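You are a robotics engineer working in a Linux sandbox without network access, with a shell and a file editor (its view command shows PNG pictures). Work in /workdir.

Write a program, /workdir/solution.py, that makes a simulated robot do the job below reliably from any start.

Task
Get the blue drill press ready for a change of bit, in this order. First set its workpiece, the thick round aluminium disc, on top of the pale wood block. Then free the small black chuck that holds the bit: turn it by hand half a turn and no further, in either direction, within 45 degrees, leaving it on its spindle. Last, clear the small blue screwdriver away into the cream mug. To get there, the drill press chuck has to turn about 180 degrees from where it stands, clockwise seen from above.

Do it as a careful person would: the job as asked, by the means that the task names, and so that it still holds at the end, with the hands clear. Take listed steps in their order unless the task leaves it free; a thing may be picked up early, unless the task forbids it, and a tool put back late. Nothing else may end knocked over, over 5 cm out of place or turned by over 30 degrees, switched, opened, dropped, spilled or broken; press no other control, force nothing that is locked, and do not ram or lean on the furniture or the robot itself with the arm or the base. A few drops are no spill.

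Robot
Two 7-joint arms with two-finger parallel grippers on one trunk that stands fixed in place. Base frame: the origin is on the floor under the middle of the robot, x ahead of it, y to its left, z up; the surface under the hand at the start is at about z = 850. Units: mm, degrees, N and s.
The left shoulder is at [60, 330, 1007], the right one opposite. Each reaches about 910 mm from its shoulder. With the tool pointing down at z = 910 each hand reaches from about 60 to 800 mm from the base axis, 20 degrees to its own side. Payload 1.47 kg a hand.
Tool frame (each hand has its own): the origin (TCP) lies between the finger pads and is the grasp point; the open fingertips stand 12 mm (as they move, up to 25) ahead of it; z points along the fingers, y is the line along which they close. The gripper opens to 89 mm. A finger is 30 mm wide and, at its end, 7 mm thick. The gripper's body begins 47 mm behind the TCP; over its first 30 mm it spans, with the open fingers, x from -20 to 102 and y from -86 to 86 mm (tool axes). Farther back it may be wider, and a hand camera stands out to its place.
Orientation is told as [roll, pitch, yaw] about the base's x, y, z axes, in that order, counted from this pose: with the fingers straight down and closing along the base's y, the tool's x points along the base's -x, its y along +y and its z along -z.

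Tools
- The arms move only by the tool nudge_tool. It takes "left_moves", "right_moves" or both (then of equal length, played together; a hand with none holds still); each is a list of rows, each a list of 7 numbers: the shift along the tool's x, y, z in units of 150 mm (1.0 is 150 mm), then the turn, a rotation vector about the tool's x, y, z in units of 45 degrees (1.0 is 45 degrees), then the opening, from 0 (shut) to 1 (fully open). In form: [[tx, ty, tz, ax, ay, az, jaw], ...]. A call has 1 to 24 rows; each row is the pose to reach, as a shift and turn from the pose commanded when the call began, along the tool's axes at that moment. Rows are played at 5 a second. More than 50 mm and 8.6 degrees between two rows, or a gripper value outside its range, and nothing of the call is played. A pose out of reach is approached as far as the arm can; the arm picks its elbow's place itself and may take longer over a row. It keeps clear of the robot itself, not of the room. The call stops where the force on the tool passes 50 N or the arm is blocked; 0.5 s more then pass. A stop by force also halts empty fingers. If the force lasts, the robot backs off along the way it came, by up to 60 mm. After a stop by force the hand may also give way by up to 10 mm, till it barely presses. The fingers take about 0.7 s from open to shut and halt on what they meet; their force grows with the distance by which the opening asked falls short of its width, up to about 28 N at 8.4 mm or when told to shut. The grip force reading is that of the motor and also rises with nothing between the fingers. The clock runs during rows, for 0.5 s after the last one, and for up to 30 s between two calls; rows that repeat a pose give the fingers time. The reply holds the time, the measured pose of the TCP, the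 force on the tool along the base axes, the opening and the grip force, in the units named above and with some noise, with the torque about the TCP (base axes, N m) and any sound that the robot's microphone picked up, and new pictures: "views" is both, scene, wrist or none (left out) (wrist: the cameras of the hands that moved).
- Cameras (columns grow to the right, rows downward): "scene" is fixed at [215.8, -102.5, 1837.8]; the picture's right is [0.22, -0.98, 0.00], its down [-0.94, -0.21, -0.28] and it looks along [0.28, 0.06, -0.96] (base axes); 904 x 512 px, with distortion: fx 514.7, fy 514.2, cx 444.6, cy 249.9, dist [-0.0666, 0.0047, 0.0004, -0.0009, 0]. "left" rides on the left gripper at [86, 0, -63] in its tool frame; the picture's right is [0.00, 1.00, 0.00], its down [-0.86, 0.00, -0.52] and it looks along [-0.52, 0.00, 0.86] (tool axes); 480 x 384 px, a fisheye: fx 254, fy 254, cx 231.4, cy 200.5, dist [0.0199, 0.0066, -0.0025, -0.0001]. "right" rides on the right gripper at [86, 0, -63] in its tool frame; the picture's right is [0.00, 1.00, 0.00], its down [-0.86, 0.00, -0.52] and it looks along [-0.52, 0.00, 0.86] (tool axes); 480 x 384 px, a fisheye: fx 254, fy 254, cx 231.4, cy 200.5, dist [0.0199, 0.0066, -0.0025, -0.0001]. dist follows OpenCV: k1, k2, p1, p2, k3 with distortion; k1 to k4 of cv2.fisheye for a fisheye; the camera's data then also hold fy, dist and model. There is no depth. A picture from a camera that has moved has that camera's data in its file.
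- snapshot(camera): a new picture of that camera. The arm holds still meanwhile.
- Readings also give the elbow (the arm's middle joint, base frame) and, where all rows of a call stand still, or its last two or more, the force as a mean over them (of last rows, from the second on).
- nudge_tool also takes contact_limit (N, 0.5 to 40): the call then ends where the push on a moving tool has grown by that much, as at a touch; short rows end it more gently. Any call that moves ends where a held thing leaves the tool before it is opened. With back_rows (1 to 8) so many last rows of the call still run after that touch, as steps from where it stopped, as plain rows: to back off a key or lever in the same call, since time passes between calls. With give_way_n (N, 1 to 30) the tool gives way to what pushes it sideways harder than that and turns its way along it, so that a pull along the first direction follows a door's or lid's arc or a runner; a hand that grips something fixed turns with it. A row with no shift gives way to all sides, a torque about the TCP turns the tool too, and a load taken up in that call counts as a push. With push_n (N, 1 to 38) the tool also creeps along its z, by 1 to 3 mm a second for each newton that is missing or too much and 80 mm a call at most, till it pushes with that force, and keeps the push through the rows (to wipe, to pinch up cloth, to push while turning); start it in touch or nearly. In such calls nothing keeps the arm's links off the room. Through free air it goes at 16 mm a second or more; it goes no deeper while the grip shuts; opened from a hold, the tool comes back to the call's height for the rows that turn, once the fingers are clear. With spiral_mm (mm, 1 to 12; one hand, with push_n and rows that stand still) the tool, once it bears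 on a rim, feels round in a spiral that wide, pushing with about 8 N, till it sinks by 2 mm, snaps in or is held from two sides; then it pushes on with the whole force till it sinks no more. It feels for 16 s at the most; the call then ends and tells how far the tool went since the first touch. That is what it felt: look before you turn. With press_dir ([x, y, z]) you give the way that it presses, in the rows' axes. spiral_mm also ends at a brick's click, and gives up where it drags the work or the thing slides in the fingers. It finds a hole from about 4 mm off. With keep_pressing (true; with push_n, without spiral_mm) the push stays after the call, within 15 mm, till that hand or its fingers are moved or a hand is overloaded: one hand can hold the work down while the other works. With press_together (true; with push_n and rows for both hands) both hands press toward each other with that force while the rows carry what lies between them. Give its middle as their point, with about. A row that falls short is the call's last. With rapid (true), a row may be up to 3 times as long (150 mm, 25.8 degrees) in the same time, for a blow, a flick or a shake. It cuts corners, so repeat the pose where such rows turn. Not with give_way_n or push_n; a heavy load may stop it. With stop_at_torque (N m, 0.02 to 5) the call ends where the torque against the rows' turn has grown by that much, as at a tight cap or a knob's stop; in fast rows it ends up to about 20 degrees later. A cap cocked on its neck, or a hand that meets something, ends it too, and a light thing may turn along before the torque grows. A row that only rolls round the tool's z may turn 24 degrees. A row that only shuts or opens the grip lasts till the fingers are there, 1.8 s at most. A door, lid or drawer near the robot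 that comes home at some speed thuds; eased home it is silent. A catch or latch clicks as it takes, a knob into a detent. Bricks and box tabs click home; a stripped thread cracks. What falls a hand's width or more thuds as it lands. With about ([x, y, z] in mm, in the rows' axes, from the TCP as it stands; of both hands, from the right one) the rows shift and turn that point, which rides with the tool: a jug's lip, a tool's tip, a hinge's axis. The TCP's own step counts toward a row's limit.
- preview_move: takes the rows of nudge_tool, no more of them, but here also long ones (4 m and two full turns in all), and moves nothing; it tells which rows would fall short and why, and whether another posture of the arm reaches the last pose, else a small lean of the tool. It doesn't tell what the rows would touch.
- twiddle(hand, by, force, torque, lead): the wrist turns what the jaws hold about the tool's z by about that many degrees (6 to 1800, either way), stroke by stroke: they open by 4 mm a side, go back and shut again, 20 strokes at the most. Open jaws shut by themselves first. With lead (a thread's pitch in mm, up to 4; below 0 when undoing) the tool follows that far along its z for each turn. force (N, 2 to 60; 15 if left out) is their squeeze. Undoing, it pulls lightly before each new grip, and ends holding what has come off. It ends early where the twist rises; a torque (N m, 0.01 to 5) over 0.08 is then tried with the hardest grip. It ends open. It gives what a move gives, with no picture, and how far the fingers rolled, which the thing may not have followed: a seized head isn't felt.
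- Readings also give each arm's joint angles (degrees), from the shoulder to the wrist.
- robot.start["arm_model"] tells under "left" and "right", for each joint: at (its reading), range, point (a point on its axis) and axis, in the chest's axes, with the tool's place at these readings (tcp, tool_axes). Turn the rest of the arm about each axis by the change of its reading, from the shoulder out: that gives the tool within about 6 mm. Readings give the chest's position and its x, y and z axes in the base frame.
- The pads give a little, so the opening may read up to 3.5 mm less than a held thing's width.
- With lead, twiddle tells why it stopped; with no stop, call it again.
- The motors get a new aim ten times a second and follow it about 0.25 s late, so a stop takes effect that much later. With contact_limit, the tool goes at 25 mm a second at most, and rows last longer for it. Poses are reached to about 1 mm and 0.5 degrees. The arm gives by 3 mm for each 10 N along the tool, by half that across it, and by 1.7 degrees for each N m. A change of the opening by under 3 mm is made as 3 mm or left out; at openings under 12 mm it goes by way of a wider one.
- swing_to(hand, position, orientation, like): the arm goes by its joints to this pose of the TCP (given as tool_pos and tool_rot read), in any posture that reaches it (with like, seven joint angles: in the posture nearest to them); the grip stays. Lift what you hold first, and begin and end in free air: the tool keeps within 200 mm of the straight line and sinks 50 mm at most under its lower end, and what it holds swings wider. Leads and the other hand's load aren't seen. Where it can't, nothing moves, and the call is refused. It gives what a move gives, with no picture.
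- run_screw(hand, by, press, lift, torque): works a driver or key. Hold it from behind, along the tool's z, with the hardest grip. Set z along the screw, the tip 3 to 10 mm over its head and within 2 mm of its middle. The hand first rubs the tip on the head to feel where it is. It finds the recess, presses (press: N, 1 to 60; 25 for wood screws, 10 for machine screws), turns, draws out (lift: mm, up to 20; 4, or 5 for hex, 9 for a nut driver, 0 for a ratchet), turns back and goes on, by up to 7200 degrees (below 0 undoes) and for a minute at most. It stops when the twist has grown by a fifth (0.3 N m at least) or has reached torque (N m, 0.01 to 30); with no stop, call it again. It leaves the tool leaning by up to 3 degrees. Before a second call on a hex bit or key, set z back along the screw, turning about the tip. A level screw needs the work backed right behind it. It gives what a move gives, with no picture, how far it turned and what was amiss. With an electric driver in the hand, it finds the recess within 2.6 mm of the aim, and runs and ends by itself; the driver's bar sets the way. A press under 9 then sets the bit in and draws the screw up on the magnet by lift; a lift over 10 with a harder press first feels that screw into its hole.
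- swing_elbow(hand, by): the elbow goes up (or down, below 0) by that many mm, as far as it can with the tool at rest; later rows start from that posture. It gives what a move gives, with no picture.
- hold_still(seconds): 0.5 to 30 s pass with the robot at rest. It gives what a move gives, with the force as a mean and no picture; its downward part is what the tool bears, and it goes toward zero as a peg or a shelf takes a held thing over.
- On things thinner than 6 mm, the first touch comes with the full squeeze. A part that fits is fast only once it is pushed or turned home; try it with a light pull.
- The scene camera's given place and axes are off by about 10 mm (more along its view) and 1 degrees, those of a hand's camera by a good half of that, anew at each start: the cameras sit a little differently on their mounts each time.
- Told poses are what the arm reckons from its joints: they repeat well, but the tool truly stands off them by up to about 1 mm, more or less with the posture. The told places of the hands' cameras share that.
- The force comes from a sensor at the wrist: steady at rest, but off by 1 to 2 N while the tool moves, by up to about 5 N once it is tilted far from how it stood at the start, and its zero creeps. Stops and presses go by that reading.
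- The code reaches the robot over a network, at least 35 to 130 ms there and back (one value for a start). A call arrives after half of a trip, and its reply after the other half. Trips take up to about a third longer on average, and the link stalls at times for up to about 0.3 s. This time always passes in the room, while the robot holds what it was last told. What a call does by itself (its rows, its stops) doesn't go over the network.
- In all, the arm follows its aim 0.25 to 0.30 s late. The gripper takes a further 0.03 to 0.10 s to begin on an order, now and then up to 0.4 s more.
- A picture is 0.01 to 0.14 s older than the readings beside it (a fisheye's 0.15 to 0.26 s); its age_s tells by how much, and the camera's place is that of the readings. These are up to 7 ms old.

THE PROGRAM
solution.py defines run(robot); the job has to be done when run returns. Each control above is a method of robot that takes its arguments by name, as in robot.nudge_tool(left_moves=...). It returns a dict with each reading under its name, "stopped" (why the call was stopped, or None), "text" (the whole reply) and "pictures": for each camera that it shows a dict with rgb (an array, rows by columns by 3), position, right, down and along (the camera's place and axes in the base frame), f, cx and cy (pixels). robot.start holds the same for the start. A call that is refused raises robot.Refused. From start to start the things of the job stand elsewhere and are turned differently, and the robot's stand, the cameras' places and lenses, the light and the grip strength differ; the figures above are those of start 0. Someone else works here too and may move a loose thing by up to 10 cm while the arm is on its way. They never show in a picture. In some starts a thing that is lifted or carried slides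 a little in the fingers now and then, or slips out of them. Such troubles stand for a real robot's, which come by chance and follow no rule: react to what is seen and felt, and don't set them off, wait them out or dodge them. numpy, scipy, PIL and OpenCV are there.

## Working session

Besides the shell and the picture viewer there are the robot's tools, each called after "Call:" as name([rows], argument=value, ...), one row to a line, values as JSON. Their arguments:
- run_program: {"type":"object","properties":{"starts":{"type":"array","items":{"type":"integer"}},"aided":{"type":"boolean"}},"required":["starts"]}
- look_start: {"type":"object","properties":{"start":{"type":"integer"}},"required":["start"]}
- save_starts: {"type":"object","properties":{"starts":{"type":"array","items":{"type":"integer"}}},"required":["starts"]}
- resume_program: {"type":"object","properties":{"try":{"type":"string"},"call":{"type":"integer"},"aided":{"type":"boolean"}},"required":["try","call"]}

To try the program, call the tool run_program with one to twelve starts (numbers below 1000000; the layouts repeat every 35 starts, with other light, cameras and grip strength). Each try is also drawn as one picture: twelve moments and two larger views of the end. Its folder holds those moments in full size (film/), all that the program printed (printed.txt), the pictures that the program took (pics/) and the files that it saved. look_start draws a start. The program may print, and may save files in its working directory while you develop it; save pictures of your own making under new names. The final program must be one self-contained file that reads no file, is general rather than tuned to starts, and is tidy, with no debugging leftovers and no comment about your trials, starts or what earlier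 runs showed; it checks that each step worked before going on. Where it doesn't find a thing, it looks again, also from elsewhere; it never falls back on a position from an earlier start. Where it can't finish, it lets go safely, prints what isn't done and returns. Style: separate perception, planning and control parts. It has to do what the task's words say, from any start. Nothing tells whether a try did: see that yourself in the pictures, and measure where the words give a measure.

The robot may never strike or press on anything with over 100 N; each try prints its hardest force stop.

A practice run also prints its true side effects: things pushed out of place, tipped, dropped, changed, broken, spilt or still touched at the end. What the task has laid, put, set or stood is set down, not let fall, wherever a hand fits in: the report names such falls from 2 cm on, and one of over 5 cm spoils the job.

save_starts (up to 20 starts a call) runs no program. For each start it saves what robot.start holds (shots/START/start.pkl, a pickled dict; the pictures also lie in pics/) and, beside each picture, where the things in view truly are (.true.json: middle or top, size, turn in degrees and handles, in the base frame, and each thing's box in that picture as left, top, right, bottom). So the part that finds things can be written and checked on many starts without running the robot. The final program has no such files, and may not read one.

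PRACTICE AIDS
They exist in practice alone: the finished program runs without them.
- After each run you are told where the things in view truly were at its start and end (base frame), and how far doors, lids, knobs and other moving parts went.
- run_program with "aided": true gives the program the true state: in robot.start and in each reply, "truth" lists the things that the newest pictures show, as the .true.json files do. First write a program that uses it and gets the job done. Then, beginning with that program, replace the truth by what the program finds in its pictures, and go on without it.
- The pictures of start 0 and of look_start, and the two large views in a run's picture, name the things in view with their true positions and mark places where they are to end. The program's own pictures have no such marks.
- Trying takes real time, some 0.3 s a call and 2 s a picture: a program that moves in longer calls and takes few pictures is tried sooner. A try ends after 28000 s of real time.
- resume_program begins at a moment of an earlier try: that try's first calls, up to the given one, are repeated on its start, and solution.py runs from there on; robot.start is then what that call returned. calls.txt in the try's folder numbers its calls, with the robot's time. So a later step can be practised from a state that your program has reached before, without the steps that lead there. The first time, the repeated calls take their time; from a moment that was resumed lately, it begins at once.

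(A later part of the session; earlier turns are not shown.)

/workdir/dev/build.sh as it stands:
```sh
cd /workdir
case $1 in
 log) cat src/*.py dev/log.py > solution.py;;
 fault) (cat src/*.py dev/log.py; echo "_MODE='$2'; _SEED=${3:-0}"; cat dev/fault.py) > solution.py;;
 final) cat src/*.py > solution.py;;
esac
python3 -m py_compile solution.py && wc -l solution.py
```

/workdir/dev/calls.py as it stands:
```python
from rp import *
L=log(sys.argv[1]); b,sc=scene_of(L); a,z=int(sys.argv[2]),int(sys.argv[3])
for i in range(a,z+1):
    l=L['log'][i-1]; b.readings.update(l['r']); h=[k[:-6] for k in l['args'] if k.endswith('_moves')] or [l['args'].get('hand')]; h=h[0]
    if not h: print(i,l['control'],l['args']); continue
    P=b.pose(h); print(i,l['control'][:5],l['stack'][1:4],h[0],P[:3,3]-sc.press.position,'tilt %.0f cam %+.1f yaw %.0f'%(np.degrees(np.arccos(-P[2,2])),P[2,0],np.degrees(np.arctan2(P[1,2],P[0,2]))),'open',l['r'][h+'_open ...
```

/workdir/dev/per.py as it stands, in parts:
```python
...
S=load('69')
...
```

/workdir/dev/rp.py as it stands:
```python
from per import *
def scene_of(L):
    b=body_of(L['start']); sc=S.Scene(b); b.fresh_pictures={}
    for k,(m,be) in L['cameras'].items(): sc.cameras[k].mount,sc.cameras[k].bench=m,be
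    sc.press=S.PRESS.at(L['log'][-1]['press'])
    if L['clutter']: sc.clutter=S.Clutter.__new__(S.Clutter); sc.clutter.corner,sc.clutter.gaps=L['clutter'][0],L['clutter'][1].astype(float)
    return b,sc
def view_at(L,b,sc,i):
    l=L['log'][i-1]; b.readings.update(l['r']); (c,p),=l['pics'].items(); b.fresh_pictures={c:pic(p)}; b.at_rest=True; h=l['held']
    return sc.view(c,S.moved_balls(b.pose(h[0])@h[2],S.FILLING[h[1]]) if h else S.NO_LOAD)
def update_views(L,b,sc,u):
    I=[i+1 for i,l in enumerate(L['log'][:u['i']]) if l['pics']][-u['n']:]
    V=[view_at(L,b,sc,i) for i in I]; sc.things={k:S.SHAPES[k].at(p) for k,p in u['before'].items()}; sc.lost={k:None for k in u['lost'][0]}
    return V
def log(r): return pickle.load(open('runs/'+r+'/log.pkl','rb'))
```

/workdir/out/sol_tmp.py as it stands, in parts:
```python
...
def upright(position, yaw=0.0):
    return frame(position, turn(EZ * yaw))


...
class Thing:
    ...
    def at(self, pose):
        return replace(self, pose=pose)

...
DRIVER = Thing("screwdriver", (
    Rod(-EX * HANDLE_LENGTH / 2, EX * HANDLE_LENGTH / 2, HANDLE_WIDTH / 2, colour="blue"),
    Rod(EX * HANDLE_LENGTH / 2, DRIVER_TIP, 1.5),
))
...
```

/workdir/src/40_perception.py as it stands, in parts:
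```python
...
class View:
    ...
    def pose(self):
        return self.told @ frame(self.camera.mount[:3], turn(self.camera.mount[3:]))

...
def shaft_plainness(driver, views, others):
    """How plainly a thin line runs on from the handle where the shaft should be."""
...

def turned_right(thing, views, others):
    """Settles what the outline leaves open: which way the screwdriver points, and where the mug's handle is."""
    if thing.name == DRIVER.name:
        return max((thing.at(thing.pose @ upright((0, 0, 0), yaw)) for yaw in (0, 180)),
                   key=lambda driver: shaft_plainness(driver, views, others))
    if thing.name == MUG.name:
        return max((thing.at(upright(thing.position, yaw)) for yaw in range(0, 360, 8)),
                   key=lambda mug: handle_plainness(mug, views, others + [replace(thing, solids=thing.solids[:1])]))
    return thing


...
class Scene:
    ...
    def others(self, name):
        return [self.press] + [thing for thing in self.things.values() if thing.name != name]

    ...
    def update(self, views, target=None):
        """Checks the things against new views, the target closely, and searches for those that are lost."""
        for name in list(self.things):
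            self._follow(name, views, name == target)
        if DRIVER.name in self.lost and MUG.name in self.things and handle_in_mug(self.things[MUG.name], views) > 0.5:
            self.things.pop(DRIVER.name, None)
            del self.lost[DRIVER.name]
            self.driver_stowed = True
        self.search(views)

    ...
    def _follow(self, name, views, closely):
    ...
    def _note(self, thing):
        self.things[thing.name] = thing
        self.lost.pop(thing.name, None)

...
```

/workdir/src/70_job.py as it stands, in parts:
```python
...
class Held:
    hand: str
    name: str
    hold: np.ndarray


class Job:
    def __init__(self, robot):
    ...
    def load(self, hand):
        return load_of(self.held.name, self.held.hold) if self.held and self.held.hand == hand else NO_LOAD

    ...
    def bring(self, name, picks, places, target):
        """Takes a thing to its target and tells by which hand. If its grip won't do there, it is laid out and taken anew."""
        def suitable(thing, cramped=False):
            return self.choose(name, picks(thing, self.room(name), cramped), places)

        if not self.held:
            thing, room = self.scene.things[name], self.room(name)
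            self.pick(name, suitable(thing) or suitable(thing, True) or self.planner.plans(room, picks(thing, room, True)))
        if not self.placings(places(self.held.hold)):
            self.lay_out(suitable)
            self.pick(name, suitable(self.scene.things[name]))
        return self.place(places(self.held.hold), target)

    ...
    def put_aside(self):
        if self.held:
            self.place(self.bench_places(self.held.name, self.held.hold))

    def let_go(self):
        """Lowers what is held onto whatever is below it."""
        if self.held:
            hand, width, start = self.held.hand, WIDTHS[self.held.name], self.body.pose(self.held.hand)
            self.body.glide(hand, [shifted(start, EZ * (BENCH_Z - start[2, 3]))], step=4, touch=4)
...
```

```bash
cd /workdir && export OMP_NUM_THREADS=1 && python3 dev/calls.py 022_start3 66 118 | cut -c1-200; python3 - <<'E'
import pickle,numpy as np
for r in ('022_start3','022_start26'):
    L=pickle.load(open(f'runs/{r}/log.pkl','rb'))
    for u in L['up'][:14]:
        p=u['after'].get('screwdriver')
        print(r,u['i'],u['target'],u['n'],u['stack'][:2],None if p is None else (p[:3,3].round(),round(np.degrees(np.arctan2(p[1,0],p[0,0])))))
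E
```

```text
66 nudge ['glide', 'reach', 'grip'] r [-125.5    6.6   25.4] tilt 0 cam -0.0 yaw -55 open 28.9 F [-0.4 -0.2  0. ]  t102
67 nudge ['grip', 'pick', 'bring'] r [-125.4    6.6   25.7] tilt 0 cam +0.0 yaw -10 open 11.3 F [-0.4 -0.1  0.3]  t104
68 nudge ['glide', 'reach', 'advance'] r [-125.     6.4  115.6] tilt 0 cam +0.0 yaw -55 open 11.3 F [-0.4 -0.4 -0.3]  t106
69 nudge ['glide', 'reach', 'advance'] r [-185.6  263.2  119.6] tilt 55 cam +0.8 yaw 18 open 11.3 F [-1.  -1.2  0.6]  t112
70 nudge ['reach', 'advance', 'carry'] r [-191.7  258.9  111. ] tilt 56 cam +0.8 yaw 20 open 16.0 F [-1.2 -1.3  0.8]  t113
71 nudge ['reach', 'advance', 'carry'] r [-191.7  259.   111. ] tilt 56 cam +0.8 yaw 20 open 0.0 F [-1.2 -1.4  0.8]  t114
72 hold_still {'seconds': 0.5}
73 snapshot {'camera': 'scene'}
74 nudge ['travel', 'park', 'enter'] r [-191.6  258.9  111. ] tilt 56 cam +0.8 yaw 20 open 88.5 F [-1.2 -1.5  0.9]  t126
75 swing ['travel', 'park', 'enter'] r [-86.5 153.2 435.9] tilt 71 cam +0.7 yaw 2 open 88.5 F [-1.  -1.6  0.4]  t128
76 swing ['travel', 'park', 'enter'] r [-128.1 -328.6  423.4] tilt 44 cam +0.4 yaw -56 open 88.5 F [ 0.4 -0.4 -0.9]  t131
77 swing ['travel', 'park', 'enter'] r [-420.2 -469.8  349.9] tilt 0 cam +0.0 yaw -150 open 88.5 F [-0.4 -0.1  0. ]  t133
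78 nudge ['travel', 'enter', '_enter'] l [-420.   729.5  350.1] tilt 0 cam +0.0 yaw 0 open 22.6 F [ 0.1 -0.4  0. ]  t135
79 swing ['travel', 'enter', '_enter'] l [-343.2  688.7  322. ] tilt 10 cam -0.2 yaw 128 open 22.6 F [ 0.3 -0.3 -0.2]  t137
80 swing ['travel', 'enter', '_enter'] l [-281.9  631.9  289.7] tilt 19 cam -0.2 yaw 116 open 22.6 F [ 0.3 -0.8 -0.1]  t138
81 swing ['travel', 'enter', '_enter'] l [-236.5  561.5  253.3] tilt 27 cam -0.0 yaw 103 open 22.6 F [ 0.2 -0.6 -0.2]  t140
82 swing ['travel', 'enter', '_enter'] l [-211.9  482.5  211.6] tilt 34 cam +0.3 yaw 90 open 22.6 F [-0.3 -0.6  0.1]  t141
83 swing ['travel', 'enter', '_enter'] l [-211.8  400.   166.6] tilt 40 cam +0.6 yaw 77 open 22.6 F [-0.8 -0.1  0.2]  t143
84 swing ['travel', 'enter', '_enter'] l [-234.4  321.5  119.1] tilt 45 cam +0.7 yaw 63 open 22.6 F [-1.2  0.1  0.2]  t145
85 hold_still {'seconds': 0.5}
86 snapshot {'camera': 'left'}
87 snapshot {'camera': 'scene'}
88 nudge ['glide', 'reach', 'advance'] l [-234.   321.8   59.4] tilt 45 cam +0.7 yaw 64 open 22.6 F [-1.3 -0.1  0.1]  t148
89 hold_still {'seconds': 0.5}
90 snapshot {'camera': 'left'}
91 snapshot {'camera': 'scene'}
92 nudge ['glide', 'reach', 'advance'] l [-233.3  322.7   49.1] tilt 45 cam +0.7 yaw 64 open 22.6 F [-1.4  0.   0.4]  t150
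93 hold_still {'seconds': 0.5}
94 snapshot {'camera': 'left'}
95 snapshot {'camera': 'scene'}
96 nudge ['glide', 'reach', 'grip'] l [-232.9  322.1   28.9] tilt 45 cam +0.7 yaw 64 open 22.6 F [-1.3  0.1  0.2]  t153
97 nudge ['grip', 'pick', 'bring'] l [-232.8  323.1   29.1] tilt 45 cam +0.7 yaw 64 open 11.3 F [-1.3  0.   0.3]  t154
98 nudge ['glide', 'reach', 'advance'] l [-233.   322.5  119.6] tilt 45 cam +0.7 yaw 64 open 11.3 F [-1.1  0.  -0.2]  t156
99 nudge ['glide', 'reach', 'advance'] l [-156.5  435.3  194.4] tilt 22 cam -0.4 yaw -58 open 11.3 F [-0.1  0.   0.2]  t162
100 nudge ['glide', 'reach', 'advance'] l [-150.5  439.   200.4] tilt 25 cam -0.4 yaw -60 open 11.3 F [-0.4 -0.1  0.3]  t163
101 hold_still {'seconds': 0.5}
102 snapshot {'camera': 'left'}
103 snapshot {'camera': 'scene'}
104 nudge ['glide', 'reach', 'advance'] l [-115.6  380.3  194.9] tilt 25 cam -0.4 yaw -60 open 11.3 F [-0.3  0.2  0.3]  t168
105 hold_still {'seconds': 0.5}
106 snapshot {'camera': 'left'}
107 snapshot {'camera': 'scene'}
108 nudge ['glide', 'reach', 'advance'] l [-119.7  388.4  106.7] tilt 25 cam -0.4 yaw -59 open 11.3 F [-0.1  0.2  0.6]  t174
109 hold_still {'seconds': 0.5}
110 snapshot {'camera': 'left'}
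111 snapshot {'camera': 'scene'}
112 nudge ['glide', 'set_down', 'place'] l [-119.2  388.    81.3] tilt 25 cam -0.4 yaw -60 open 11.3 F [-0.1  0.3  0.5]  t179
113 nudge ['glide', 'back_out', 'persist'] l [-150.1  441.6  200.2] tilt 25 cam -0.4 yaw -60 open 11.3 F [-0.1  0.   0.2]  t187
114 hold_still {'seconds': 0.5}
115 snapshot {'camera': 'scene'}
116 snapshot {'camera': 'left'}
117 nudge ['glide', 'reach', 'advance'] l [-150.1  441.7  200.2] tilt 25 cam -0.4 yaw -60 open 11.3 F [-0.1  0.1  0.4]  t190
118 hold_still {'seconds': 0.5}
022_start3 50 None 1 ['find', 'stow_driver'] (array([ 501., -132.,  855.]), -145)
022_start3 57 screwdriver 2 ['approach', 'pick'] (array([ 502., -133.,  855.]), -145)
022_start3 61 screwdriver 2 ['approach', 'pick'] (array([ 502., -133.,  855.]), -145)
022_start3 65 screwdriver 2 ['approach', 'pick'] (array([ 502., -133.,  855.]), -145)
022_start3 73 None 1 ['find', 'stow_driver'] (array([404., 189., 856.]), 63)
022_start3 87 screwdriver 2 ['approach', 'pick'] (array([405., 189., 856.]), 64)
022_start3 91 screwdriver 2 ['approach', 'pick'] (array([406., 190., 856.]), 64)
022_start3 95 screwdriver 2 ['approach', 'pick'] (array([406., 190., 856.]), 64)
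022_start3 103 mug 2 ['approach', 'place'] None
022_start3 107 mug 2 ['approach', 'place'] None
022_start3 111 mug 2 ['approach', 'place'] None
022_start3 116 None 2 ['find', 'stow_driver'] None
022_start3 120 mug 2 ['approach', 'place'] None
022_start3 124 mug 2 ['approach', 'place'] None
022_start26 47 None 1 ['find', 'stow_driver'] (array([ 568., -106.,  855.]), -168)
022_start26 55 screwdriver 2 ['approach', 'pick'] (array([ 568., -106.,  855.]), -168)
022_start26 59 screwdriver 2 ['approach', 'pick'] (array([ 569., -107.,  855.]), -168)
022_start26 63 screwdriver 2 ['approach', 'pick'] (array([ 569., -106.,  855.]), -168)
022_start26 71 None 1 ['find', 'stow_driver'] (array([567., -53., 856.]), -93)
022_start26 78 screwdriver 2 ['approach', 'pick'] (array([566., -53., 856.]), -92)
022_start26 82 screwdriver 2 ['approach', 'pick'] (array([566., -48., 856.]), -93)
022_start26 86 screwdriver 2 ['approach', 'pick'] (array([566., -54., 856.]), -92)
022_start26 93 None 2 ['approach', 'place'] None
022_start26 97 None 2 ['approach', 'place'] None
022_start26 105 screwdriver 2 ['approach', 'pick'] (array([470., -39., 856.]), -89)
022_start26 109 screwdriver 2 ['approach', 'pick'] (array([470., -39., 856.]), -90)
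022_start26 113 screwdriver 2 ['approach', 'pick'] (array([470., -39., 856.]), -89)
022_start26 120 mug 2 ['approach', 'place'] None
```

View /workdir/runs/022_start3/film.png

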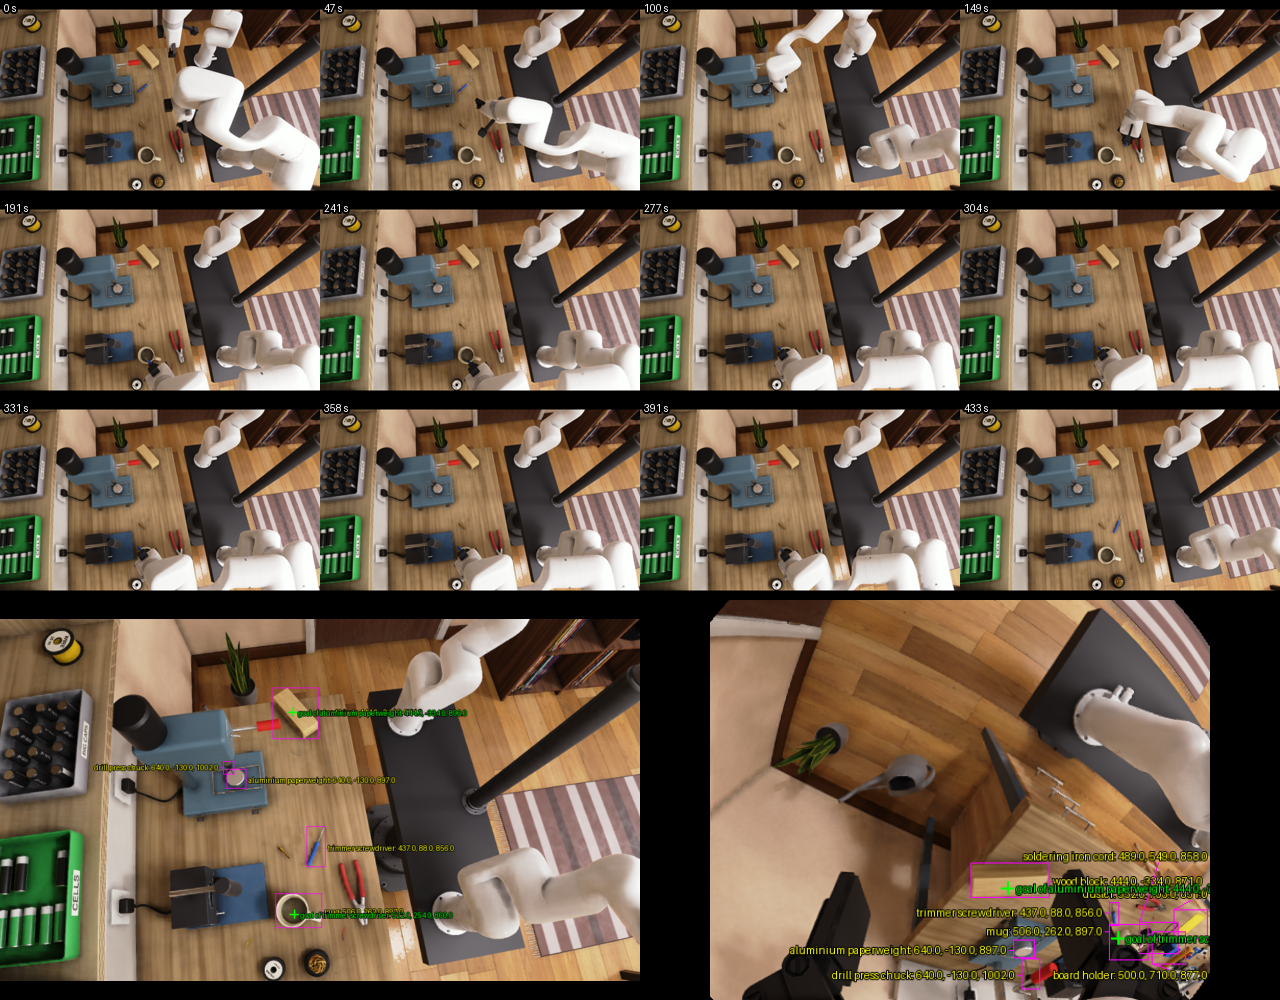

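```bash
cd /workdir && export OMP_NUM_THREADS=1 && python3 dev/su.py 022_start3:73:screwdriver 022_start3:87:screwdriver 022_start26:71:screwdriver 022_start26:78:screwdriver 2>&1 | cut -c1-300
```

```text
022_start3:73:screwdriver [(array([404.2, 188.6, 855.5]), 21, 0.96, array([404.2, 188.3, 855.5]))] [(7, array([401.7, 188.6, 855.5])), (4, array([349.2, 218.6, 855.5])), (4, array([334.2, 226.1, 855.5]))]
022_start3:87:screwdriver [(array([404.2, 188.6, 855.5]), 61, 0.82, array([405. , 188.8, 855.5])), (array([405. , 188.8, 855.5]), 61, 0.81, array([405. , 188.8, 855.5]))] [(21, array([404.2, 191.1, 855.5])), (12, array([334.2, 223.6, 855.5])), (10, array([329.2, 236.1, 855.5]))]
022_start26:71:screwdriver [(array([567.2, -53.5, 855.5]), 24, 0.88, array([567.3, -53.4, 855.5]))] [(10, array([572.2, -56. , 855.5])), (5, array([ 617.2, -153.5,  855.5])), (5, array([617.2, -66. , 855.5]))]
022_start26:78:screwdriver [(array([567.2, -53.5, 855.5]), 57, 0.96, array([566.2, -53.3, 855.5])), (array([566.2, -53.3, 855.5]), 57, 0.96, array([566.2, -53.3, 855.5]))] [(21, array([567.2, -53.5, 855.5])), (12, array([617.2, -81. , 855.5])), (11, array([ 617.2, -153.5,  855.5]))]
```

View /workdir/out/a.png

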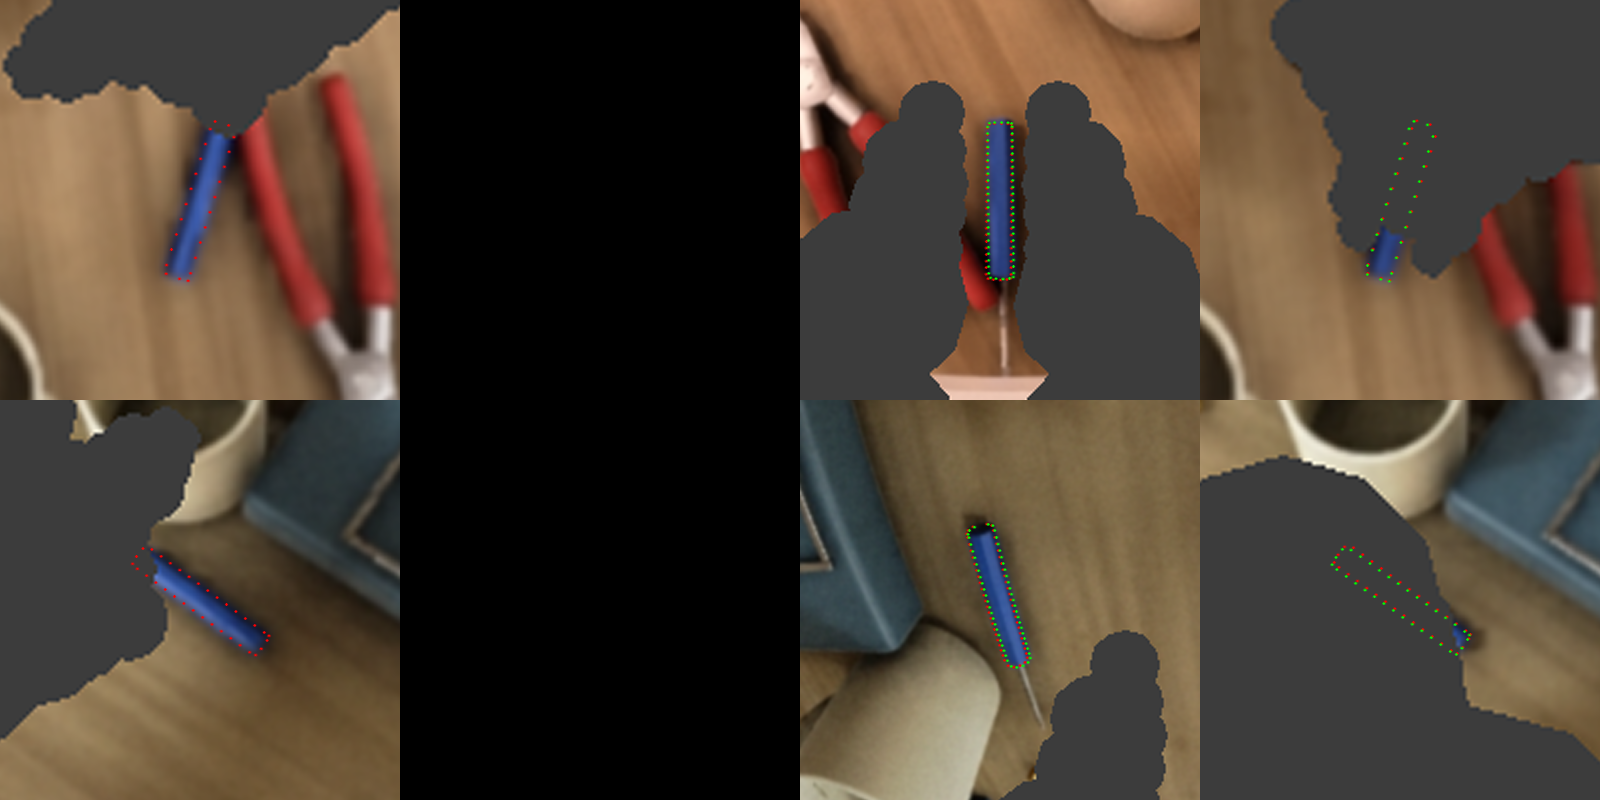

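```bash
cd /workdir && export OMP_NUM_THREADS=1 && grep -l "screwdriver slipped" runs/*/printed.txt; echo; grep -c "disc slipped" runs/*/printed.txt | grep -v ":0"; echo; grep -h "moved .* \(mug\|screwdriver\|block\)" runs/*/printed.txt | head -30; cat dev/per.py; ls runs | tr '\n' ' '
cat > dev/d1.py <<'E'
from rp import *
import glob,os
for r in sorted(os.path.basename(os.path.dirname(p)) for p in glob.glob('runs/*/log.pkl')):
    try: L=log(r); b,sc=scene_of(L)
    except Exception as e: continue
    out=[]
    for u in L.get('up',[]):
        if u['target']=='screwdriver' and 'screwdriver' in u['after'] and u['stack'][0]=='approach':
            V=update_views(L,b,sc,u); d=S.DRIVER.at(u['after']['screwdriver']); O=sc.others('screwdriver')
            out.append('%.2f/%.2f'%(S.shaft_plainness(d,V,O),S.shaft_plainness(d.at(d.pose@S.upright((0,0,0),180)),V,O)))
    if out: print(r,' '.join(out),flush=True)
E
python3 dev/d1.py
```

```text
runs/022_start0/printed.txt
runs/022_start12/printed.txt
runs/022_start20/printed.txt
runs/022_start26/printed.txt
runs/022_start3/printed.txt
runs/022_start7/printed.txt

runs/012_start21/printed.txt:1
runs/012_start23/printed.txt:1
runs/012_start25/printed.txt:2
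runs/015_start13/printed.txt:1
runs/017_start2/printed.txt:2
runs/017_start3/printed.txt:1
runs/017_start4/printed.txt:2
runs/017_start5/printed.txt:1
runs/017_start6/printed.txt:3
runs/017_start7/printed.txt:3
runs/018_start12/printed.txt:1
runs/018_start14/printed.txt:1
runs/020_start11/printed.txt:2

  moved 99 screwdriver [-2.  6.  0.]
from lib import *; import cv2,time
np.set_printoptions(precision=1,suppress=True,linewidth=220)
S=load('69')
class Robot: pass
def body_of(start):
    r=Robot(); r.start=start; return S.Body(r)
def balls(body,held=None):
    out=[]
    for h in S.HANDS:
        c,r=body.arms[h].link_balls(body.joints(h)); out.append(np.column_stack([c[0],r+8]))
        b=np.concatenate([S.finger_balls(body.opening(h)),S.palm_balls(body.opening(h))]); out.append(np.column_stack([S.moved(body.pose(h),b[:,:3]),b[:,3]+4]))
    return np.concatenate(out)
def cameras(): return {n:S.Camera(np.array([5,5,5,.6,.6,.6])*(2 if n=='scene' else 1)) for n in('left','right','scene')}
def pic(p): return {**p,'rgb':cv2.imdecode(p['png'],1)} if 'png' in p else p
def full_truth(L,n):
    T=true_things(S,truth(n))
    for l in L['log'][:55]:
        for k,v in true_things(S,l['r'].get('truth',[])).items(): T.setdefault(k,v)
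    return T
def show(views,things,fn='out/a.png',reach=4,cols=3):
    ims=[]
    for v in views:
        F=v.image; g=F[...,0]-(F[...,1]+F[...,2])/3; im=np.exp(np.dstack([g+F[...,1],g,g+F[...,2]]))-6; im=np.nan_to_num(im,nan=60).clip(0,255).astype(np.uint8)
        k=640/im.shape[1] if v.fisheye else 1.; im=cv2.resize(im,None,fx=k,fy=k,interpolation=cv2.INTER_CUBIC)
        for t in things:
            e=S.find_edges(v,t,things,reach)
            for q,m in zip(v.project(e.points),e.matches): cv2.circle(im,tuple(np.round(((q+.5)*k-.5)*8).astype(int)),7,(0,255,0) if m>.5 else (255,255,0) if m>.2 else (255,0,255),-1,cv2.LINE_AA,3)
        ims.append(im[:512,:640] if v.fisheye else im[:512,130:770])
    while len(ims)%cols: ims.append(ims[0]*0)
    cv2.imwrite(fn,np.concatenate([np.concatenate(ims[i:i+cols],1) for i in range(0,len(ims),cols)])[...,::-1])
003_start0 004_start0 005_start0 006_start0 007_start1 008_start0 009_start0 010_start1 010_start2 010_start3 010_start4 010_start5 010_start6 010_start7 010_start8 011_start10 011_start11 011_start12 011_start13 011_start14 011_start15 011_start16 011_start17 011_start18 011_start19 011_start8 011_start9 012_start20 012_start21 012_start22 012_start23 012_start24 012_start25 012_start26 012_start27 012_start28 012_start29 012_start30 012_start31 013_start32 013_start33 013_start34 014_start35 014_start36 014_start37 014_start38 014_start39 014_start40 014_start41 014_start42 014_start43 014_start44 014_start45 014_start46 015_start1 015_start10 015_start13 015_start21 015_start25 015_start27 015_start8 015_start9 016_start32 016_start45 016_start8 017_start2 017_start3 017_start4 017_start5 017_start6 017_start7 018_start11 018_start12 018_start14 018_start15 019_start12 020_start11 020_start12 020_start14 020_start16 021_start47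 021_start48 021_start49 021_start50 021_start51 021_start52 022_start0 022_start12 022_start20 022_start26 022_start3 022_start7 013_start32 0.47/0.02 0.86/0.04 0.89/0.04
013_start33 0.74/0.00 1.04/0.00 1.01/0.00
013_start34 1.73/0.00 1.83/0.09 1.79/0.05
014_start35 0.84/0.00 1.43/0.03 1.09/0.00
014_start36 0.24/0.03 0.43/0.04 0.32/0.01
014_start37 1.31/0.01 1.32/0.02 1.20/0.01
014_start38 0.79/0.00 0.97/0.02 0.96/0.00
014_start39 0.00/0.00 0.89/0.00 0.90/0.00 0.57/0.01 0.54/0.00 0.65/0.01
014_start40 0.37/0.01 0.53/0.02 0.60/0.03 0.38/0.02 0.55/0.00 0.77/0.00
014_start41 1.19/0.00 1.33/0.00 1.33/0.00
014_start42 0.55/0.01 1.18/0.02 0.94/0.06
014_start43 0.47/0.00 0.45/0.00 0.29/0.01
014_start44 1.75/0.02 2.05/0.00 1.95/0.02
014_start45 1.16/0.01 0.73/0.00 0.83/0.02
014_start46 0.21/0.01 0.52/0.01 0.38/0.00
015_start1 0.48/0.02 0.54/0.03 0.71/0.04
015_start10 1.48/0.01 0.97/0.02 1.01/0.02
015_start21 0.59/0.01 0.81/0.01 0.59/0.01
015_start25 0.47/0.00 0.43/0.01 0.40/0.00
015_start27 0.67/0.00 1.03/0.06 1.04/0.00
015_start8 0.65/0.00 0.66/0.00 0.30/0.00
015_start9 1.33/0.01 1.52/0.01 1.56/0.00
021_start47 0.72/0.00 0.75/0.00 0.66/0.01
021_start48 1.82/0.02 1.80/0.03 1.93/0.03
021_start49 0.93/0.01 0.91/0.01 0.94/0.00
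021_start50 1.08/0.01 1.10/0.00 1.08/0.00
021_start51 0.50/0.02 0.73/0.00 0.64/0.00
021_start52 0.99/0.01 1.13/0.01 0.96/0.02
022_start0 0.78/0.00 0.85/0.00 0.60/0.00 0.23/0.00 0.80/0.00 0.83/0.00
022_start12 0.77/0.00 0.83/0.00 0.82/0.00 0.76/0.02 0.73/0.01 0.88/0.00
022_start20 0.84/0.00 0.97/0.00 1.02/0.00 0.93/0.00 1.00/0.00 0.66/0.02
022_start26 0.85/0.00 0.00/0.00 0.64/0.00 0.05/0.63 0.00/0.00 0.00/0.39 0.00/0.76 0.00/0.85 0.00/0.80
022_start3 0.87/0.00 1.00/0.01 1.07/0.04 0.03/0.94 0.04/0.41 0.03/0.43
022_start7 0.84/0.01 0.99/0.03 1.05/0.05
```

```bash
cd /workdir && python3 - <<'E'
import re
p='src/40_perception.py'; s=open(p).read()
s=s.replace('''def turned_right(thing, views, others):
    """Settles what the outline leaves open: which way the screwdriver points, and where the mug's handle is."""
    if thing.name == DRIVER.name:
        return max((thing.at(thing.pose @ upright((0, 0, 0), yaw)) for yaw in (0, 180)),
                   key=lambda driver: shaft_plainness(driver, views, others))
''','''def pointed_right(driver, views, others, margin=0.0):
    """The screwdriver turned end for end if its shaft shows more plainly that way, by a margin."""
    turned = driver.at(driver.pose @ upright((0, 0, 0), 180))
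    return turned if shaft_plainness(turned, views, others) > shaft_plainness(driver, views, others) + margin else driver


def turned_right(thing, views, others):
    """Settles what the outline leaves open: which way the screwdriver points, and where the mug's handle is."""
    if thing.name == DRIVER.name:
        return pointed_right(thing, views, others)
''')
s=s.replace('''            self._follow(name, views, name == target)
        if DRIVER.name in self.lost''','''            self._follow(name, views, name == target)
        if target == DRIVER.name and target not in self.lost:
            self._note(pointed_right(self.things[target], views, self.others(target), 0.12))
        if DRIVER.name in self.lost''')
open(p,'w').write(s)
p='src/70_job.py'; s=open(p).read()
s=s.replace('''    hold: np.ndarray

''','''    hold: np.ndarray
    setbacks: int = 0

''',1)
s=s.replace('''        if not self.held:
            thing, room = self.scene.things[name], self.room(name)
''','''        if self.held:
            self.held.setbacks += 1
            if self.held.setbacks % 3 == 0:
                self.put_aside()
        if not self.held:
            thing, room = self.scene.things[name], self.room(name)
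''')
open(p,'w').write(s)
E
grep -n "update(" src/70_job.py; bash dev/build.sh fault "nodisc drop_screwdriver" 1
```

```text
129:            self.scene.update(self.views(hand, "scene"), target)
193:        self.scene.update(self.views("scene", *busy))
202:                self.scene.update(views, name)
336:        self.scene.update(self.views(hand, "scene"), DISC.name)
374:        self.scene.update(self.views(hand, "scene"), DISC.name)
413:        self.scene.update(self.views(hand))
2110 solution.py
```

Call:
run_program(starts=[3,26,1,5,9,14,17,23])

```text
start 3: the program ran to its end; ended at 225 s after 152 calls; force stops 0; side effects: none; picture: runs/023_start3/film.png
truly, at the start (base frame, mm): aluminium paperweight middle [640.0, -130.0, 897.0], turned 90.0 degrees; wood block middle [444.0, -334.0, 871.0], turned 120.0 degrees; drill press chuck middle [640.0, -130.0, 1002.0], turned to 0.0 degrees (shut 0.0, open 360.0); trimmer screwdriver middle [481.0, -147.0, 856.0], turned -145.0 degrees; mug middle [506.0, 262.0, 897.0], turned 155.0 degrees; drill press power switch middle [588.0, -130.0, 1142.0], turned to -24.0 degrees (shut -24.0, open 24.0); drill press feed handle middle [602.0, -160.0, 1060.0], slid to -0.0 (shut 0.0, open 52.0); pliers middle [358.0, 232.0, 858.0], turned 95.0 degrees; jack adapter middle [529.0, 95.0, 854.0], turned 127.0 degrees; wire offcut middle [401.0, 330.0, 852.0], turned -105.0 degrees
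truly, at the end (base frame, mm): aluminium paperweight middle [640.0, -130.0, 897.0], turned 90.0 degrees; wood block middle [444.0, -334.0, 871.0], turned 120.0 degrees; drill press chuck middle [640.0, -130.0, 1002.0], turned to 0.0 degrees (shut 0.0, open 360.0); trimmer screwdriver middle [522.0, 257.0, 907.0], turned -133.0 degrees; mug middle [506.0, 262.0, 897.0], turned 155.0 degrees; duster middle [352.0, 703.0, 851.0], its own corners [[420.0, 628.0, 851.0], [414.0, 776.0, 852.0], [287.0, 775.0, 851.0], [293.0, 627.0, 851.0]], 100% lying open; soldering iron cord middle [489.0, 549.0, 858.0]; board holder middle [500.0, 710.0, 877.0], turned -90.0 degrees
truly, parts that move: drill press chuck turns from 0 (shut) to 360 (open) degrees: 0 at the start, 0 to 0 on the way, 0 at the end; drill press power switch turns from -24 (shut) to 24 (open) degrees: -24 at the start, -24 to -24 on the way, -24 at the end; drill press feed handle slides from 0 (shut) to 52 (open) mm: -0 at the start, -0 to -0 on the way, -0 at the end; hot air stand heat knob turns from 65 (shut) to 205 (open) degrees: 65 at the start, 65 to 65 on the way, 65 at the end; hot air stand power switch turns from -24 (shut) to 24 (open) degrees: -24 at the start, -24 to -24 on the way, -24 at the end; soldering station heat knob turns from 65 (shut) to 205 (open) degrees: 65 at the start, 65 to 65 on the way, 65 at the end
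  FAULT drop screwdriver 69 [-178.  264.   94.]
stow_driver: the screwdriver slipped out
  found 73 screwdriver [509. 156. 856.]
stow_driver: the screwdriver has moved
  moved 121 screwdriver [-6. -0.  0.]
Done.
calls 152 cpu 44 turned 0

start 26: the program ran to its end; ended at 177 s after 115 calls; force stops 0; side effects: none; picture: runs/023_start26/film.png
truly, at the start (base frame, mm): aluminium paperweight middle [690.0, -130.0, 897.0], turned 90.0 degrees; wood block middle [631.0, -326.0, 871.0], turned -10.0 degrees; drill press chuck middle [690.0, -130.0, 1002.0], turned to 0.0 degrees (shut 0.0, open 360.0); trimmer screwdriver middle [543.0, -111.0, 856.0], turned -168.0 degrees; mug middle [642.0, -3.0, 899.0], turned 0.0 degrees; drill press power switch middle [639.0, -130.0, 1142.0], turned to -24.0 degrees (shut -24.0, open 24.0); drill press feed handle middle [652.0, -159.0, 1060.0], slid to -0.0 (shut 0.0, open 52.0); pliers middle [407.0, 232.0, 858.0], turned 95.0 degrees; jack adapter middle [579.0, 95.0, 854.0], turned 127.0 degrees
truly, at the end (base frame, mm): aluminium paperweight middle [690.0, -130.0, 897.0], turned 90.0 degrees; wood block middle [631.0, -326.0, 871.0], turned -10.0 degrees; drill press chuck middle [690.0, -130.0, 1002.0], turned to 0.0 degrees (shut 0.0, open 360.0); trimmer screwdriver middle [627.0, 2.0, 908.0], turned 160.0 degrees; mug middle [642.0, -3.0, 899.0], turned 1.0 degrees; duster middle [401.0, 703.0, 851.0], its own corners [[470.0, 628.0, 851.0], [464.0, 776.0, 852.0], [336.0, 775.0, 851.0], [343.0, 627.0, 851.0]], 100% lying open
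truly, parts that move: drill press chuck turns from 0 (shut) to 360 (open) degrees: 0 at the start, 0 to 0 on the way, 0 at the end; drill press power switch turns from -24 (shut) to 24 (open) degrees: -24 at the start, -24 to -24 on the way, -24 at the end; drill press feed handle slides from 0 (shut) to 52 (open) mm: -0 at the start, -0 to -0 on the way, -0 at the end; soldering station heat knob turns from 65 (shut) to 205 (open) degrees: 65 at the start, 65 to 65 on the way, 65 at the end; hot air stand heat knob turns from 65 (shut) to 205 (open) degrees: 65 at the start, 65 to 65 on the way, 65 at the end; hot air stand power switch turns from -24 (shut) to 24 (open) degrees: -24 at the start, -24 to -24 on the way, -24 at the end
  FAULT drop screwdriver 67 [-118.  110.  150.]
stow_driver: the screwdriver slipped out
  found 71 screwdriver [482. -28. 856.]
Done.
calls 115 cpu 29 turned 0

start 1: the program ran to its end; ended at 199 s after 124 calls; force stops 0; side effects: none; picture: runs/023_start1/film.png
truly, at the start (base frame, mm): aluminium paperweight middle [790.0, -130.0, 897.0], turned 90.0 degrees; wood block middle [627.0, -260.0, 871.0], turned 53.0 degrees; drill press chuck middle [790.0, -130.0, 1002.0], turned to 0.0 degrees (shut 0.0, open 360.0); trimmer screwdriver middle [662.0, -9.0, 856.0], turned 23.0 degrees; mug middle [617.0, 261.0, 897.0], turned -12.0 degrees; drill press power switch middle [739.0, -130.0, 1142.0], turned to -24.0 degrees (shut -24.0, open 24.0); pliers middle [507.0, 232.0, 858.0], turned 95.0 degrees; drill press feed handle middle [752.0, -159.0, 1060.0], slid to -0.0 (shut 0.0, open 52.0)
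truly, at the end (base frame, mm): aluminium paperweight middle [790.0, -130.0, 897.0], turned 90.0 degrees; wood block middle [627.0, -260.0, 871.0], turned 53.0 degrees; drill press chuck middle [790.0, -130.0, 1002.0], turned to 0.0 degrees (shut 0.0, open 360.0); trimmer screwdriver middle [601.0, 266.0, 907.0], turned -164.0 degrees; mug middle [617.0, 261.0, 897.0], turned -12.0 degrees
truly, parts that move: drill press chuck turns from 0 (shut) to 360 (open) degrees: 0 at the start, 0 to 0 on the way, 0 at the end; drill press power switch turns from -24 (shut) to 24 (open) degrees: -24 at the start, -24 to -24 on the way, -24 at the end; drill press feed handle slides from 0 (shut) to 52 (open) mm: -0 at the start, -0 to -0 on the way, -0 at the end; hot air stand heat knob turns from 65 (shut) to 205 (open) degrees: 65 at the start, 65 to 65 on the way, 65 at the end; hot air stand power switch turns from -24 (shut) to 24 (open) degrees: -24 at the start, -24 to -24 on the way, -24 at the end; soldering station heat knob turns from 65 (shut) to 205 (open) degrees: 65 at the start, 65 to 65 on the way, 65 at the end
  FAULT drop screwdriver 71 [-222.  323.  206.]
stow_driver: the screwdriver slipped out
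  found 82 screwdriver [600.  97. 856.]
Done.
calls 124 cpu 42 turned 0

start 5: the program ran to its end; ended at 208 s after 146 calls; force stops 0; side effects: none; picture: runs/023_start5/film.png
truly, at the start (base frame, mm): aluminium paperweight middle [790.0, -130.0, 897.0], turned 90.0 degrees; wood block middle [680.0, -276.0, 873.0], turned -159.0 degrees; drill press chuck middle [790.0, -130.0, 1002.0], turned to 0.0 degrees (shut 0.0, open 360.0); trimmer screwdriver middle [600.0, -154.0, 856.0], turned 145.0 degrees; mug middle [604.0, 227.0, 897.0], turned -95.0 degrees; pliers middle [507.0, 232.0, 858.0], turned 95.0 degrees; drill press power switch middle [739.0, -130.0, 1142.0], turned to -24.0 degrees (shut -24.0, open 24.0); drill press feed handle middle [752.0, -159.0, 1060.0], slid to -0.0 (shut 0.0, open 52.0)
truly, at the end (base frame, mm): aluminium paperweight middle [790.0, -130.0, 897.0], turned 90.0 degrees; wood block middle [680.0, -276.0, 873.0], turned -159.0 degrees; drill press chuck middle [790.0, -130.0, 1002.0], turned to 0.0 degrees (shut 0.0, open 360.0); trimmer screwdriver middle [608.0, 241.0, 907.0], turned -176.0 degrees; mug middle [604.0, 227.0, 897.0], turned -95.0 degrees
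truly, parts that move: drill press chuck turns from 0 (shut) to 360 (open) degrees: 0 at the start, 0 to 0 on the way, 0 at the end; drill press power switch turns from -24 (shut) to 24 (open) degrees: -24 at the start, -24 to -24 on the way, -24 at the end; drill press feed handle slides from 0 (shut) to 52 (open) mm: -0 at the start, -0 to -0 on the way, -0 at the end; hot air stand heat knob turns from 65 (shut) to 205 (open) degrees: 65 at the start, 65 to 65 on the way, 65 at the end; hot air stand power switch turns from -24 (shut) to 24 (open) degrees: -24 at the start, -24 to -24 on the way, -24 at the end; soldering station heat knob turns from 65 (shut) to 205 (open) degrees: 65 at the start, 65 to 65 on the way, 65 at the end
  FAULT drop screwdriver 96 [-236.    2.   65.]
stow_driver: the screwdriver slipped out
  found 106 screwdriver [ 552. -129.  856.]
Done.
calls 146 cpu 42 turned 0

start 9: the program ran to its end; ended at 184 s after 119 calls; force stops 0; side effects: none; picture: runs/023_start9/film.png
truly, at the start (base frame, mm): aluminium paperweight middle [640.0, -80.0, 897.0], turned 90.0 degrees; wood block middle [341.0, -187.0, 871.0], turned -144.0 degrees; drill press chuck middle [640.0, -80.0, 1002.0], turned to 0.0 degrees (shut 0.0, open 360.0); trimmer screwdriver middle [298.0, 46.0, 856.0], turned -107.0 degrees; mug middle [479.0, 308.0, 897.0], turned 15.0 degrees; drill press power switch middle [588.0, -80.0, 1142.0], turned to -24.0 degrees (shut -24.0, open 24.0); drill press feed handle middle [602.0, -110.0, 1060.0], slid to -0.0 (shut 0.0, open 52.0); pliers middle [358.0, 282.0, 858.0], turned 95.0 degrees; jack adapter middle [529.0, 145.0, 854.0], turned 127.0 degrees
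truly, at the end (base frame, mm): aluminium paperweight middle [640.0, -80.0, 897.0], turned 90.0 degrees; wood block middle [341.0, -187.0, 871.0], turned -144.0 degrees; drill press chuck middle [640.0, -80.0, 1002.0], turned to 0.0 degrees (shut 0.0, open 360.0); trimmer screwdriver middle [463.0, 304.0, 906.0], turned -138.0 degrees; mug middle [479.0, 308.0, 897.0], turned 15.0 degrees; duster middle [352.0, 753.0, 851.0], its own corners [[420.0, 678.0, 851.0], [414.0, 826.0, 852.0], [287.0, 825.0, 851.0], [293.0, 677.0, 851.0]], 100% lying open; soldering iron cord middle [489.0, 599.0, 858.0]; soldering iron middle [574.0, 530.0, 895.0], turned 0.0 degrees; wire offcut middle [401.0, 380.0, 852.0], turned -105.0 degrees
truly, parts that move: drill press chuck turns from 0 (shut) to 360 (open) degrees: 0 at the start, 0 to 0 on the way, 0 at the end; drill press power switch turns from -24 (shut) to 24 (open) degrees: -24 at the start, -24 to -24 on the way, -24 at the end; drill press feed handle slides from 0 (shut) to 52 (open) mm: -0 at the start, -0 to -0 on the way, -0 at the end; hot air stand heat knob turns from 65 (shut) to 205 (open) degrees: 65 at the start, 65 to 65 on the way, 65 at the end; hot air stand power switch turns from -24 (shut) to 24 (open) degrees: -24 at the start, -24 to -24 on the way, -24 at the end; soldering station heat knob turns from 65 (shut) to 205 (open) degrees: 65 at the start, 65 to 65 on the way, 65 at the end
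  FAULT drop screwdriver 70 [-303.  213.   90.]
stow_driver: the screwdriver slipped out
  found 80 screwdriver [321. 132. 856.]
Done.
calls 119 cpu 35 turned 0

start 14: the program ran to its end; ended at 173 s after 114 calls; force stops 0; side effects: none; picture: runs/023_start14/film.png
truly, at the start (base frame, mm): aluminium paperweight middle [690.0, -130.0, 897.0], turned 90.0 degrees; wood block middle [434.0, -265.0, 871.0], turned -70.0 degrees; drill press chuck middle [690.0, -130.0, 1002.0], turned to 0.0 degrees (shut 0.0, open 360.0); trimmer screwdriver middle [414.0, -80.0, 856.0], turned -143.0 degrees; mug middle [556.0, 259.0, 897.0], turned -61.0 degrees; drill press power switch middle [639.0, -130.0, 1142.0], turned to -24.0 degrees (shut -24.0, open 24.0); drill press feed handle middle [652.0, -159.0, 1060.0], slid to -0.0 (shut 0.0, open 52.0); pliers middle [407.0, 232.0, 858.0], turned 95.0 degrees
truly, at the end (base frame, mm): aluminium paperweight middle [690.0, -130.0, 897.0], turned 90.0 degrees; wood block middle [434.0, -265.0, 871.0], turned -70.0 degrees; drill press chuck middle [690.0, -130.0, 1002.0], turned to 0.0 degrees (shut 0.0, open 360.0); trimmer screwdriver middle [545.0, 277.0, 906.0], turned -120.0 degrees; mug middle [556.0, 259.0, 897.0], turned -61.0 degrees; duster middle [401.0, 703.0, 851.0], its own corners [[470.0, 628.0, 851.0], [464.0, 776.0, 852.0], [336.0, 775.0, 851.0], [343.0, 627.0, 851.0]], 100% lying open
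truly, parts that move: drill press chuck turns from 0 (shut) to 360 (open) degrees: 0 at the start, 0 to 0 on the way, 0 at the end; drill press power switch turns from -24 (shut) to 24 (open) degrees: -24 at the start, -24 to -24 on the way, -24 at the end; drill press feed handle slides from 0 (shut) to 52 (open) mm: -0 at the start, -0 to -0 on the way, -0 at the end; hot air stand heat knob turns from 65 (shut) to 205 (open) degrees: 65 at the start, 65 to 65 on the way, 65 at the end; soldering station heat knob turns from 65 (shut) to 205 (open) degrees: 65 at the start, 65 to 65 on the way, 65 at the end; hot air stand power switch turns from -24 (shut) to 24 (open) degrees: -24 at the start, -24 to -24 on the way, -24 at the end; soldering station power switch turns from -24 (shut) to 24 (open) degrees: -24 at the start, -24 to -24 on the way, -24 at the end
  FAULT drop screwdriver 70 [-258.   66.   83.]
stow_driver: the screwdriver slipped out
  found 75 screwdriver [433. -63. 856.]
Done.
calls 114 cpu 27 turned 0

start 17: the program ran to its end; ended at 162 s after 115 calls; force stops 0; side effects: none; picture: runs/023_start17/film.png
truly, at the start (base frame, mm): aluminium paperweight middle [740.0, -80.0, 897.0], turned 90.0 degrees; wood block middle [555.0, -286.0, 871.0], turned 26.0 degrees; drill press chuck middle [740.0, -80.0, 1002.0], turned to 0.0 degrees (shut 0.0, open 360.0); trimmer screwdriver middle [421.0, 8.0, 856.0], turned -68.0 degrees; mug middle [584.0, 326.0, 897.0], turned 170.0 degrees; drill press power switch middle [688.0, -80.0, 1142.0], turned to -24.0 degrees (shut -24.0, open 24.0); pliers middle [458.0, 282.0, 858.0], turned 95.0 degrees; drill press feed handle middle [702.0, -110.0, 1060.0], slid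 to -0.0 (shut 0.0, open 52.0); jack adapter middle [629.0, 145.0, 854.0], turned 127.0 degrees
truly, at the end (base frame, mm): aluminium paperweight middle [740.0, -80.0, 897.0], turned 90.0 degrees; wood block middle [555.0, -286.0, 871.0], turned 26.0 degrees; drill press chuck middle [740.0, -80.0, 1002.0], turned to 0.0 degrees (shut 0.0, open 360.0); trimmer screwdriver middle [605.0, 323.0, 907.0], turned -133.0 degrees; mug middle [584.0, 326.0, 897.0], turned 171.0 degrees; duster middle [452.0, 753.0, 851.0], its own corners [[520.0, 678.0, 851.0], [514.0, 826.0, 852.0], [387.0, 825.0, 851.0], [393.0, 677.0, 851.0]], 100% lying open
truly, parts that move: drill press chuck turns from 0 (shut) to 360 (open) degrees: 0 at the start, 0 to 0 on the way, 0 at the end; drill press power switch turns from -24 (shut) to 24 (open) degrees: -24 at the start, -24 to -24 on the way, -24 at the end; drill press feed handle slides from 0 (shut) to 52 (open) mm: -0 at the start, -0 to -0 on the way, -0 at the end; hot air stand heat knob turns from 65 (shut) to 205 (open) degrees: 65 at the start, 65 to 65 on the way, 65 at the end; hot air stand power switch turns from -24 (shut) to 24 (open) degrees: -24 at the start, -24 to -24 on the way, -24 at the end
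  FAULT drop screwdriver 69 [-329.  114.   84.]
stow_driver: the screwdriver slipped out
  found 74 screwdriver [414.  34. 856.]
  moved 103 mug [6. 4. 0.]
Done.
calls 115 cpu 24 turned 0

start 23: the program ran to its end; ended at 150 s after 100 calls; force stops 0; side effects: none; picture: runs/023_start23/film.png
truly, at the start (base frame, mm): aluminium paperweight middle [690.0, -30.0, 897.0], turned 90.0 degrees; wood block middle [359.0, 1.0, 871.0], turned 87.0 degrees; drill press chuck middle [690.0, -30.0, 1002.0], turned to 0.0 degrees (shut 0.0, open 360.0); trimmer screwdriver middle [549.0, 98.0, 856.0], turned -19.0 degrees; mug middle [729.0, 109.0, 897.0], turned -12.0 degrees; drill press power switch middle [638.0, -30.0, 1142.0], turned to -24.0 degrees (shut -24.0, open 24.0); drill press feed handle middle [652.0, -59.0, 1060.0], slid to -0.0 (shut 0.0, open 52.0); pliers middle [407.0, 332.0, 858.0], turned 95.0 degrees; jack adapter middle [579.0, 195.0, 854.0], turned 127.0 degrees
truly, at the end (base frame, mm): aluminium paperweight middle [690.0, -30.0, 897.0], turned 90.0 degrees; wood block middle [359.0, 1.0, 871.0], turned 87.0 degrees; drill press chuck middle [690.0, -30.0, 1002.0], turned to 0.0 degrees (shut 0.0, open 360.0); trimmer screwdriver middle [641.0, 16.0, 891.0], turned -171.0 degrees; mug middle [729.0, 109.0, 897.0], turned -12.0 degrees; duster middle [401.0, 803.0, 851.0], its own corners [[470.0, 728.0, 851.0], [464.0, 876.0, 852.0], [336.0, 875.0, 851.0], [342.0, 727.0, 851.0]], 100% lying open
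truly, parts that move: drill press chuck turns from 0 (shut) to 360 (open) degrees: 0 at the start, 0 to 0 on the way, 0 at the end; drill press power switch turns from -24 (shut) to 24 (open) degrees: -24 at the start, -24 to -24 on the way, -24 at the end; drill press feed handle slides from 0 (shut) to 52 (open) mm: -0 at the start, -0 to -0 on the way, -0 at the end; hot air stand heat knob turns from 65 (shut) to 205 (open) degrees: 65 at the start, 65 to 65 on the way, 65 at the end; hot air stand power switch turns from -24 (shut) to 24 (open) degrees: -24 at the start, -24 to -24 on the way, -24 at the end
  FAULT drop screwdriver 75 [ -3. 141. 197.]
stow_driver: the screwdriver slipped out
  found 90 screwdriver [665.  20. 890.]
stow_driver: no way to reach it
stow_driver: no way to reach it
stow_driver: no way to reach it
stow_driver: no way to reach it
stow_driver: no way to reach it
stow_driver: no way to reach it
stow_driver: no way to reach it
stow_driver: no way to reach it
stow_driver: no way to reach it
Not done: put the screwdriver into the mug; check that all still holds
calls 100 cpu 29 turned 0
```

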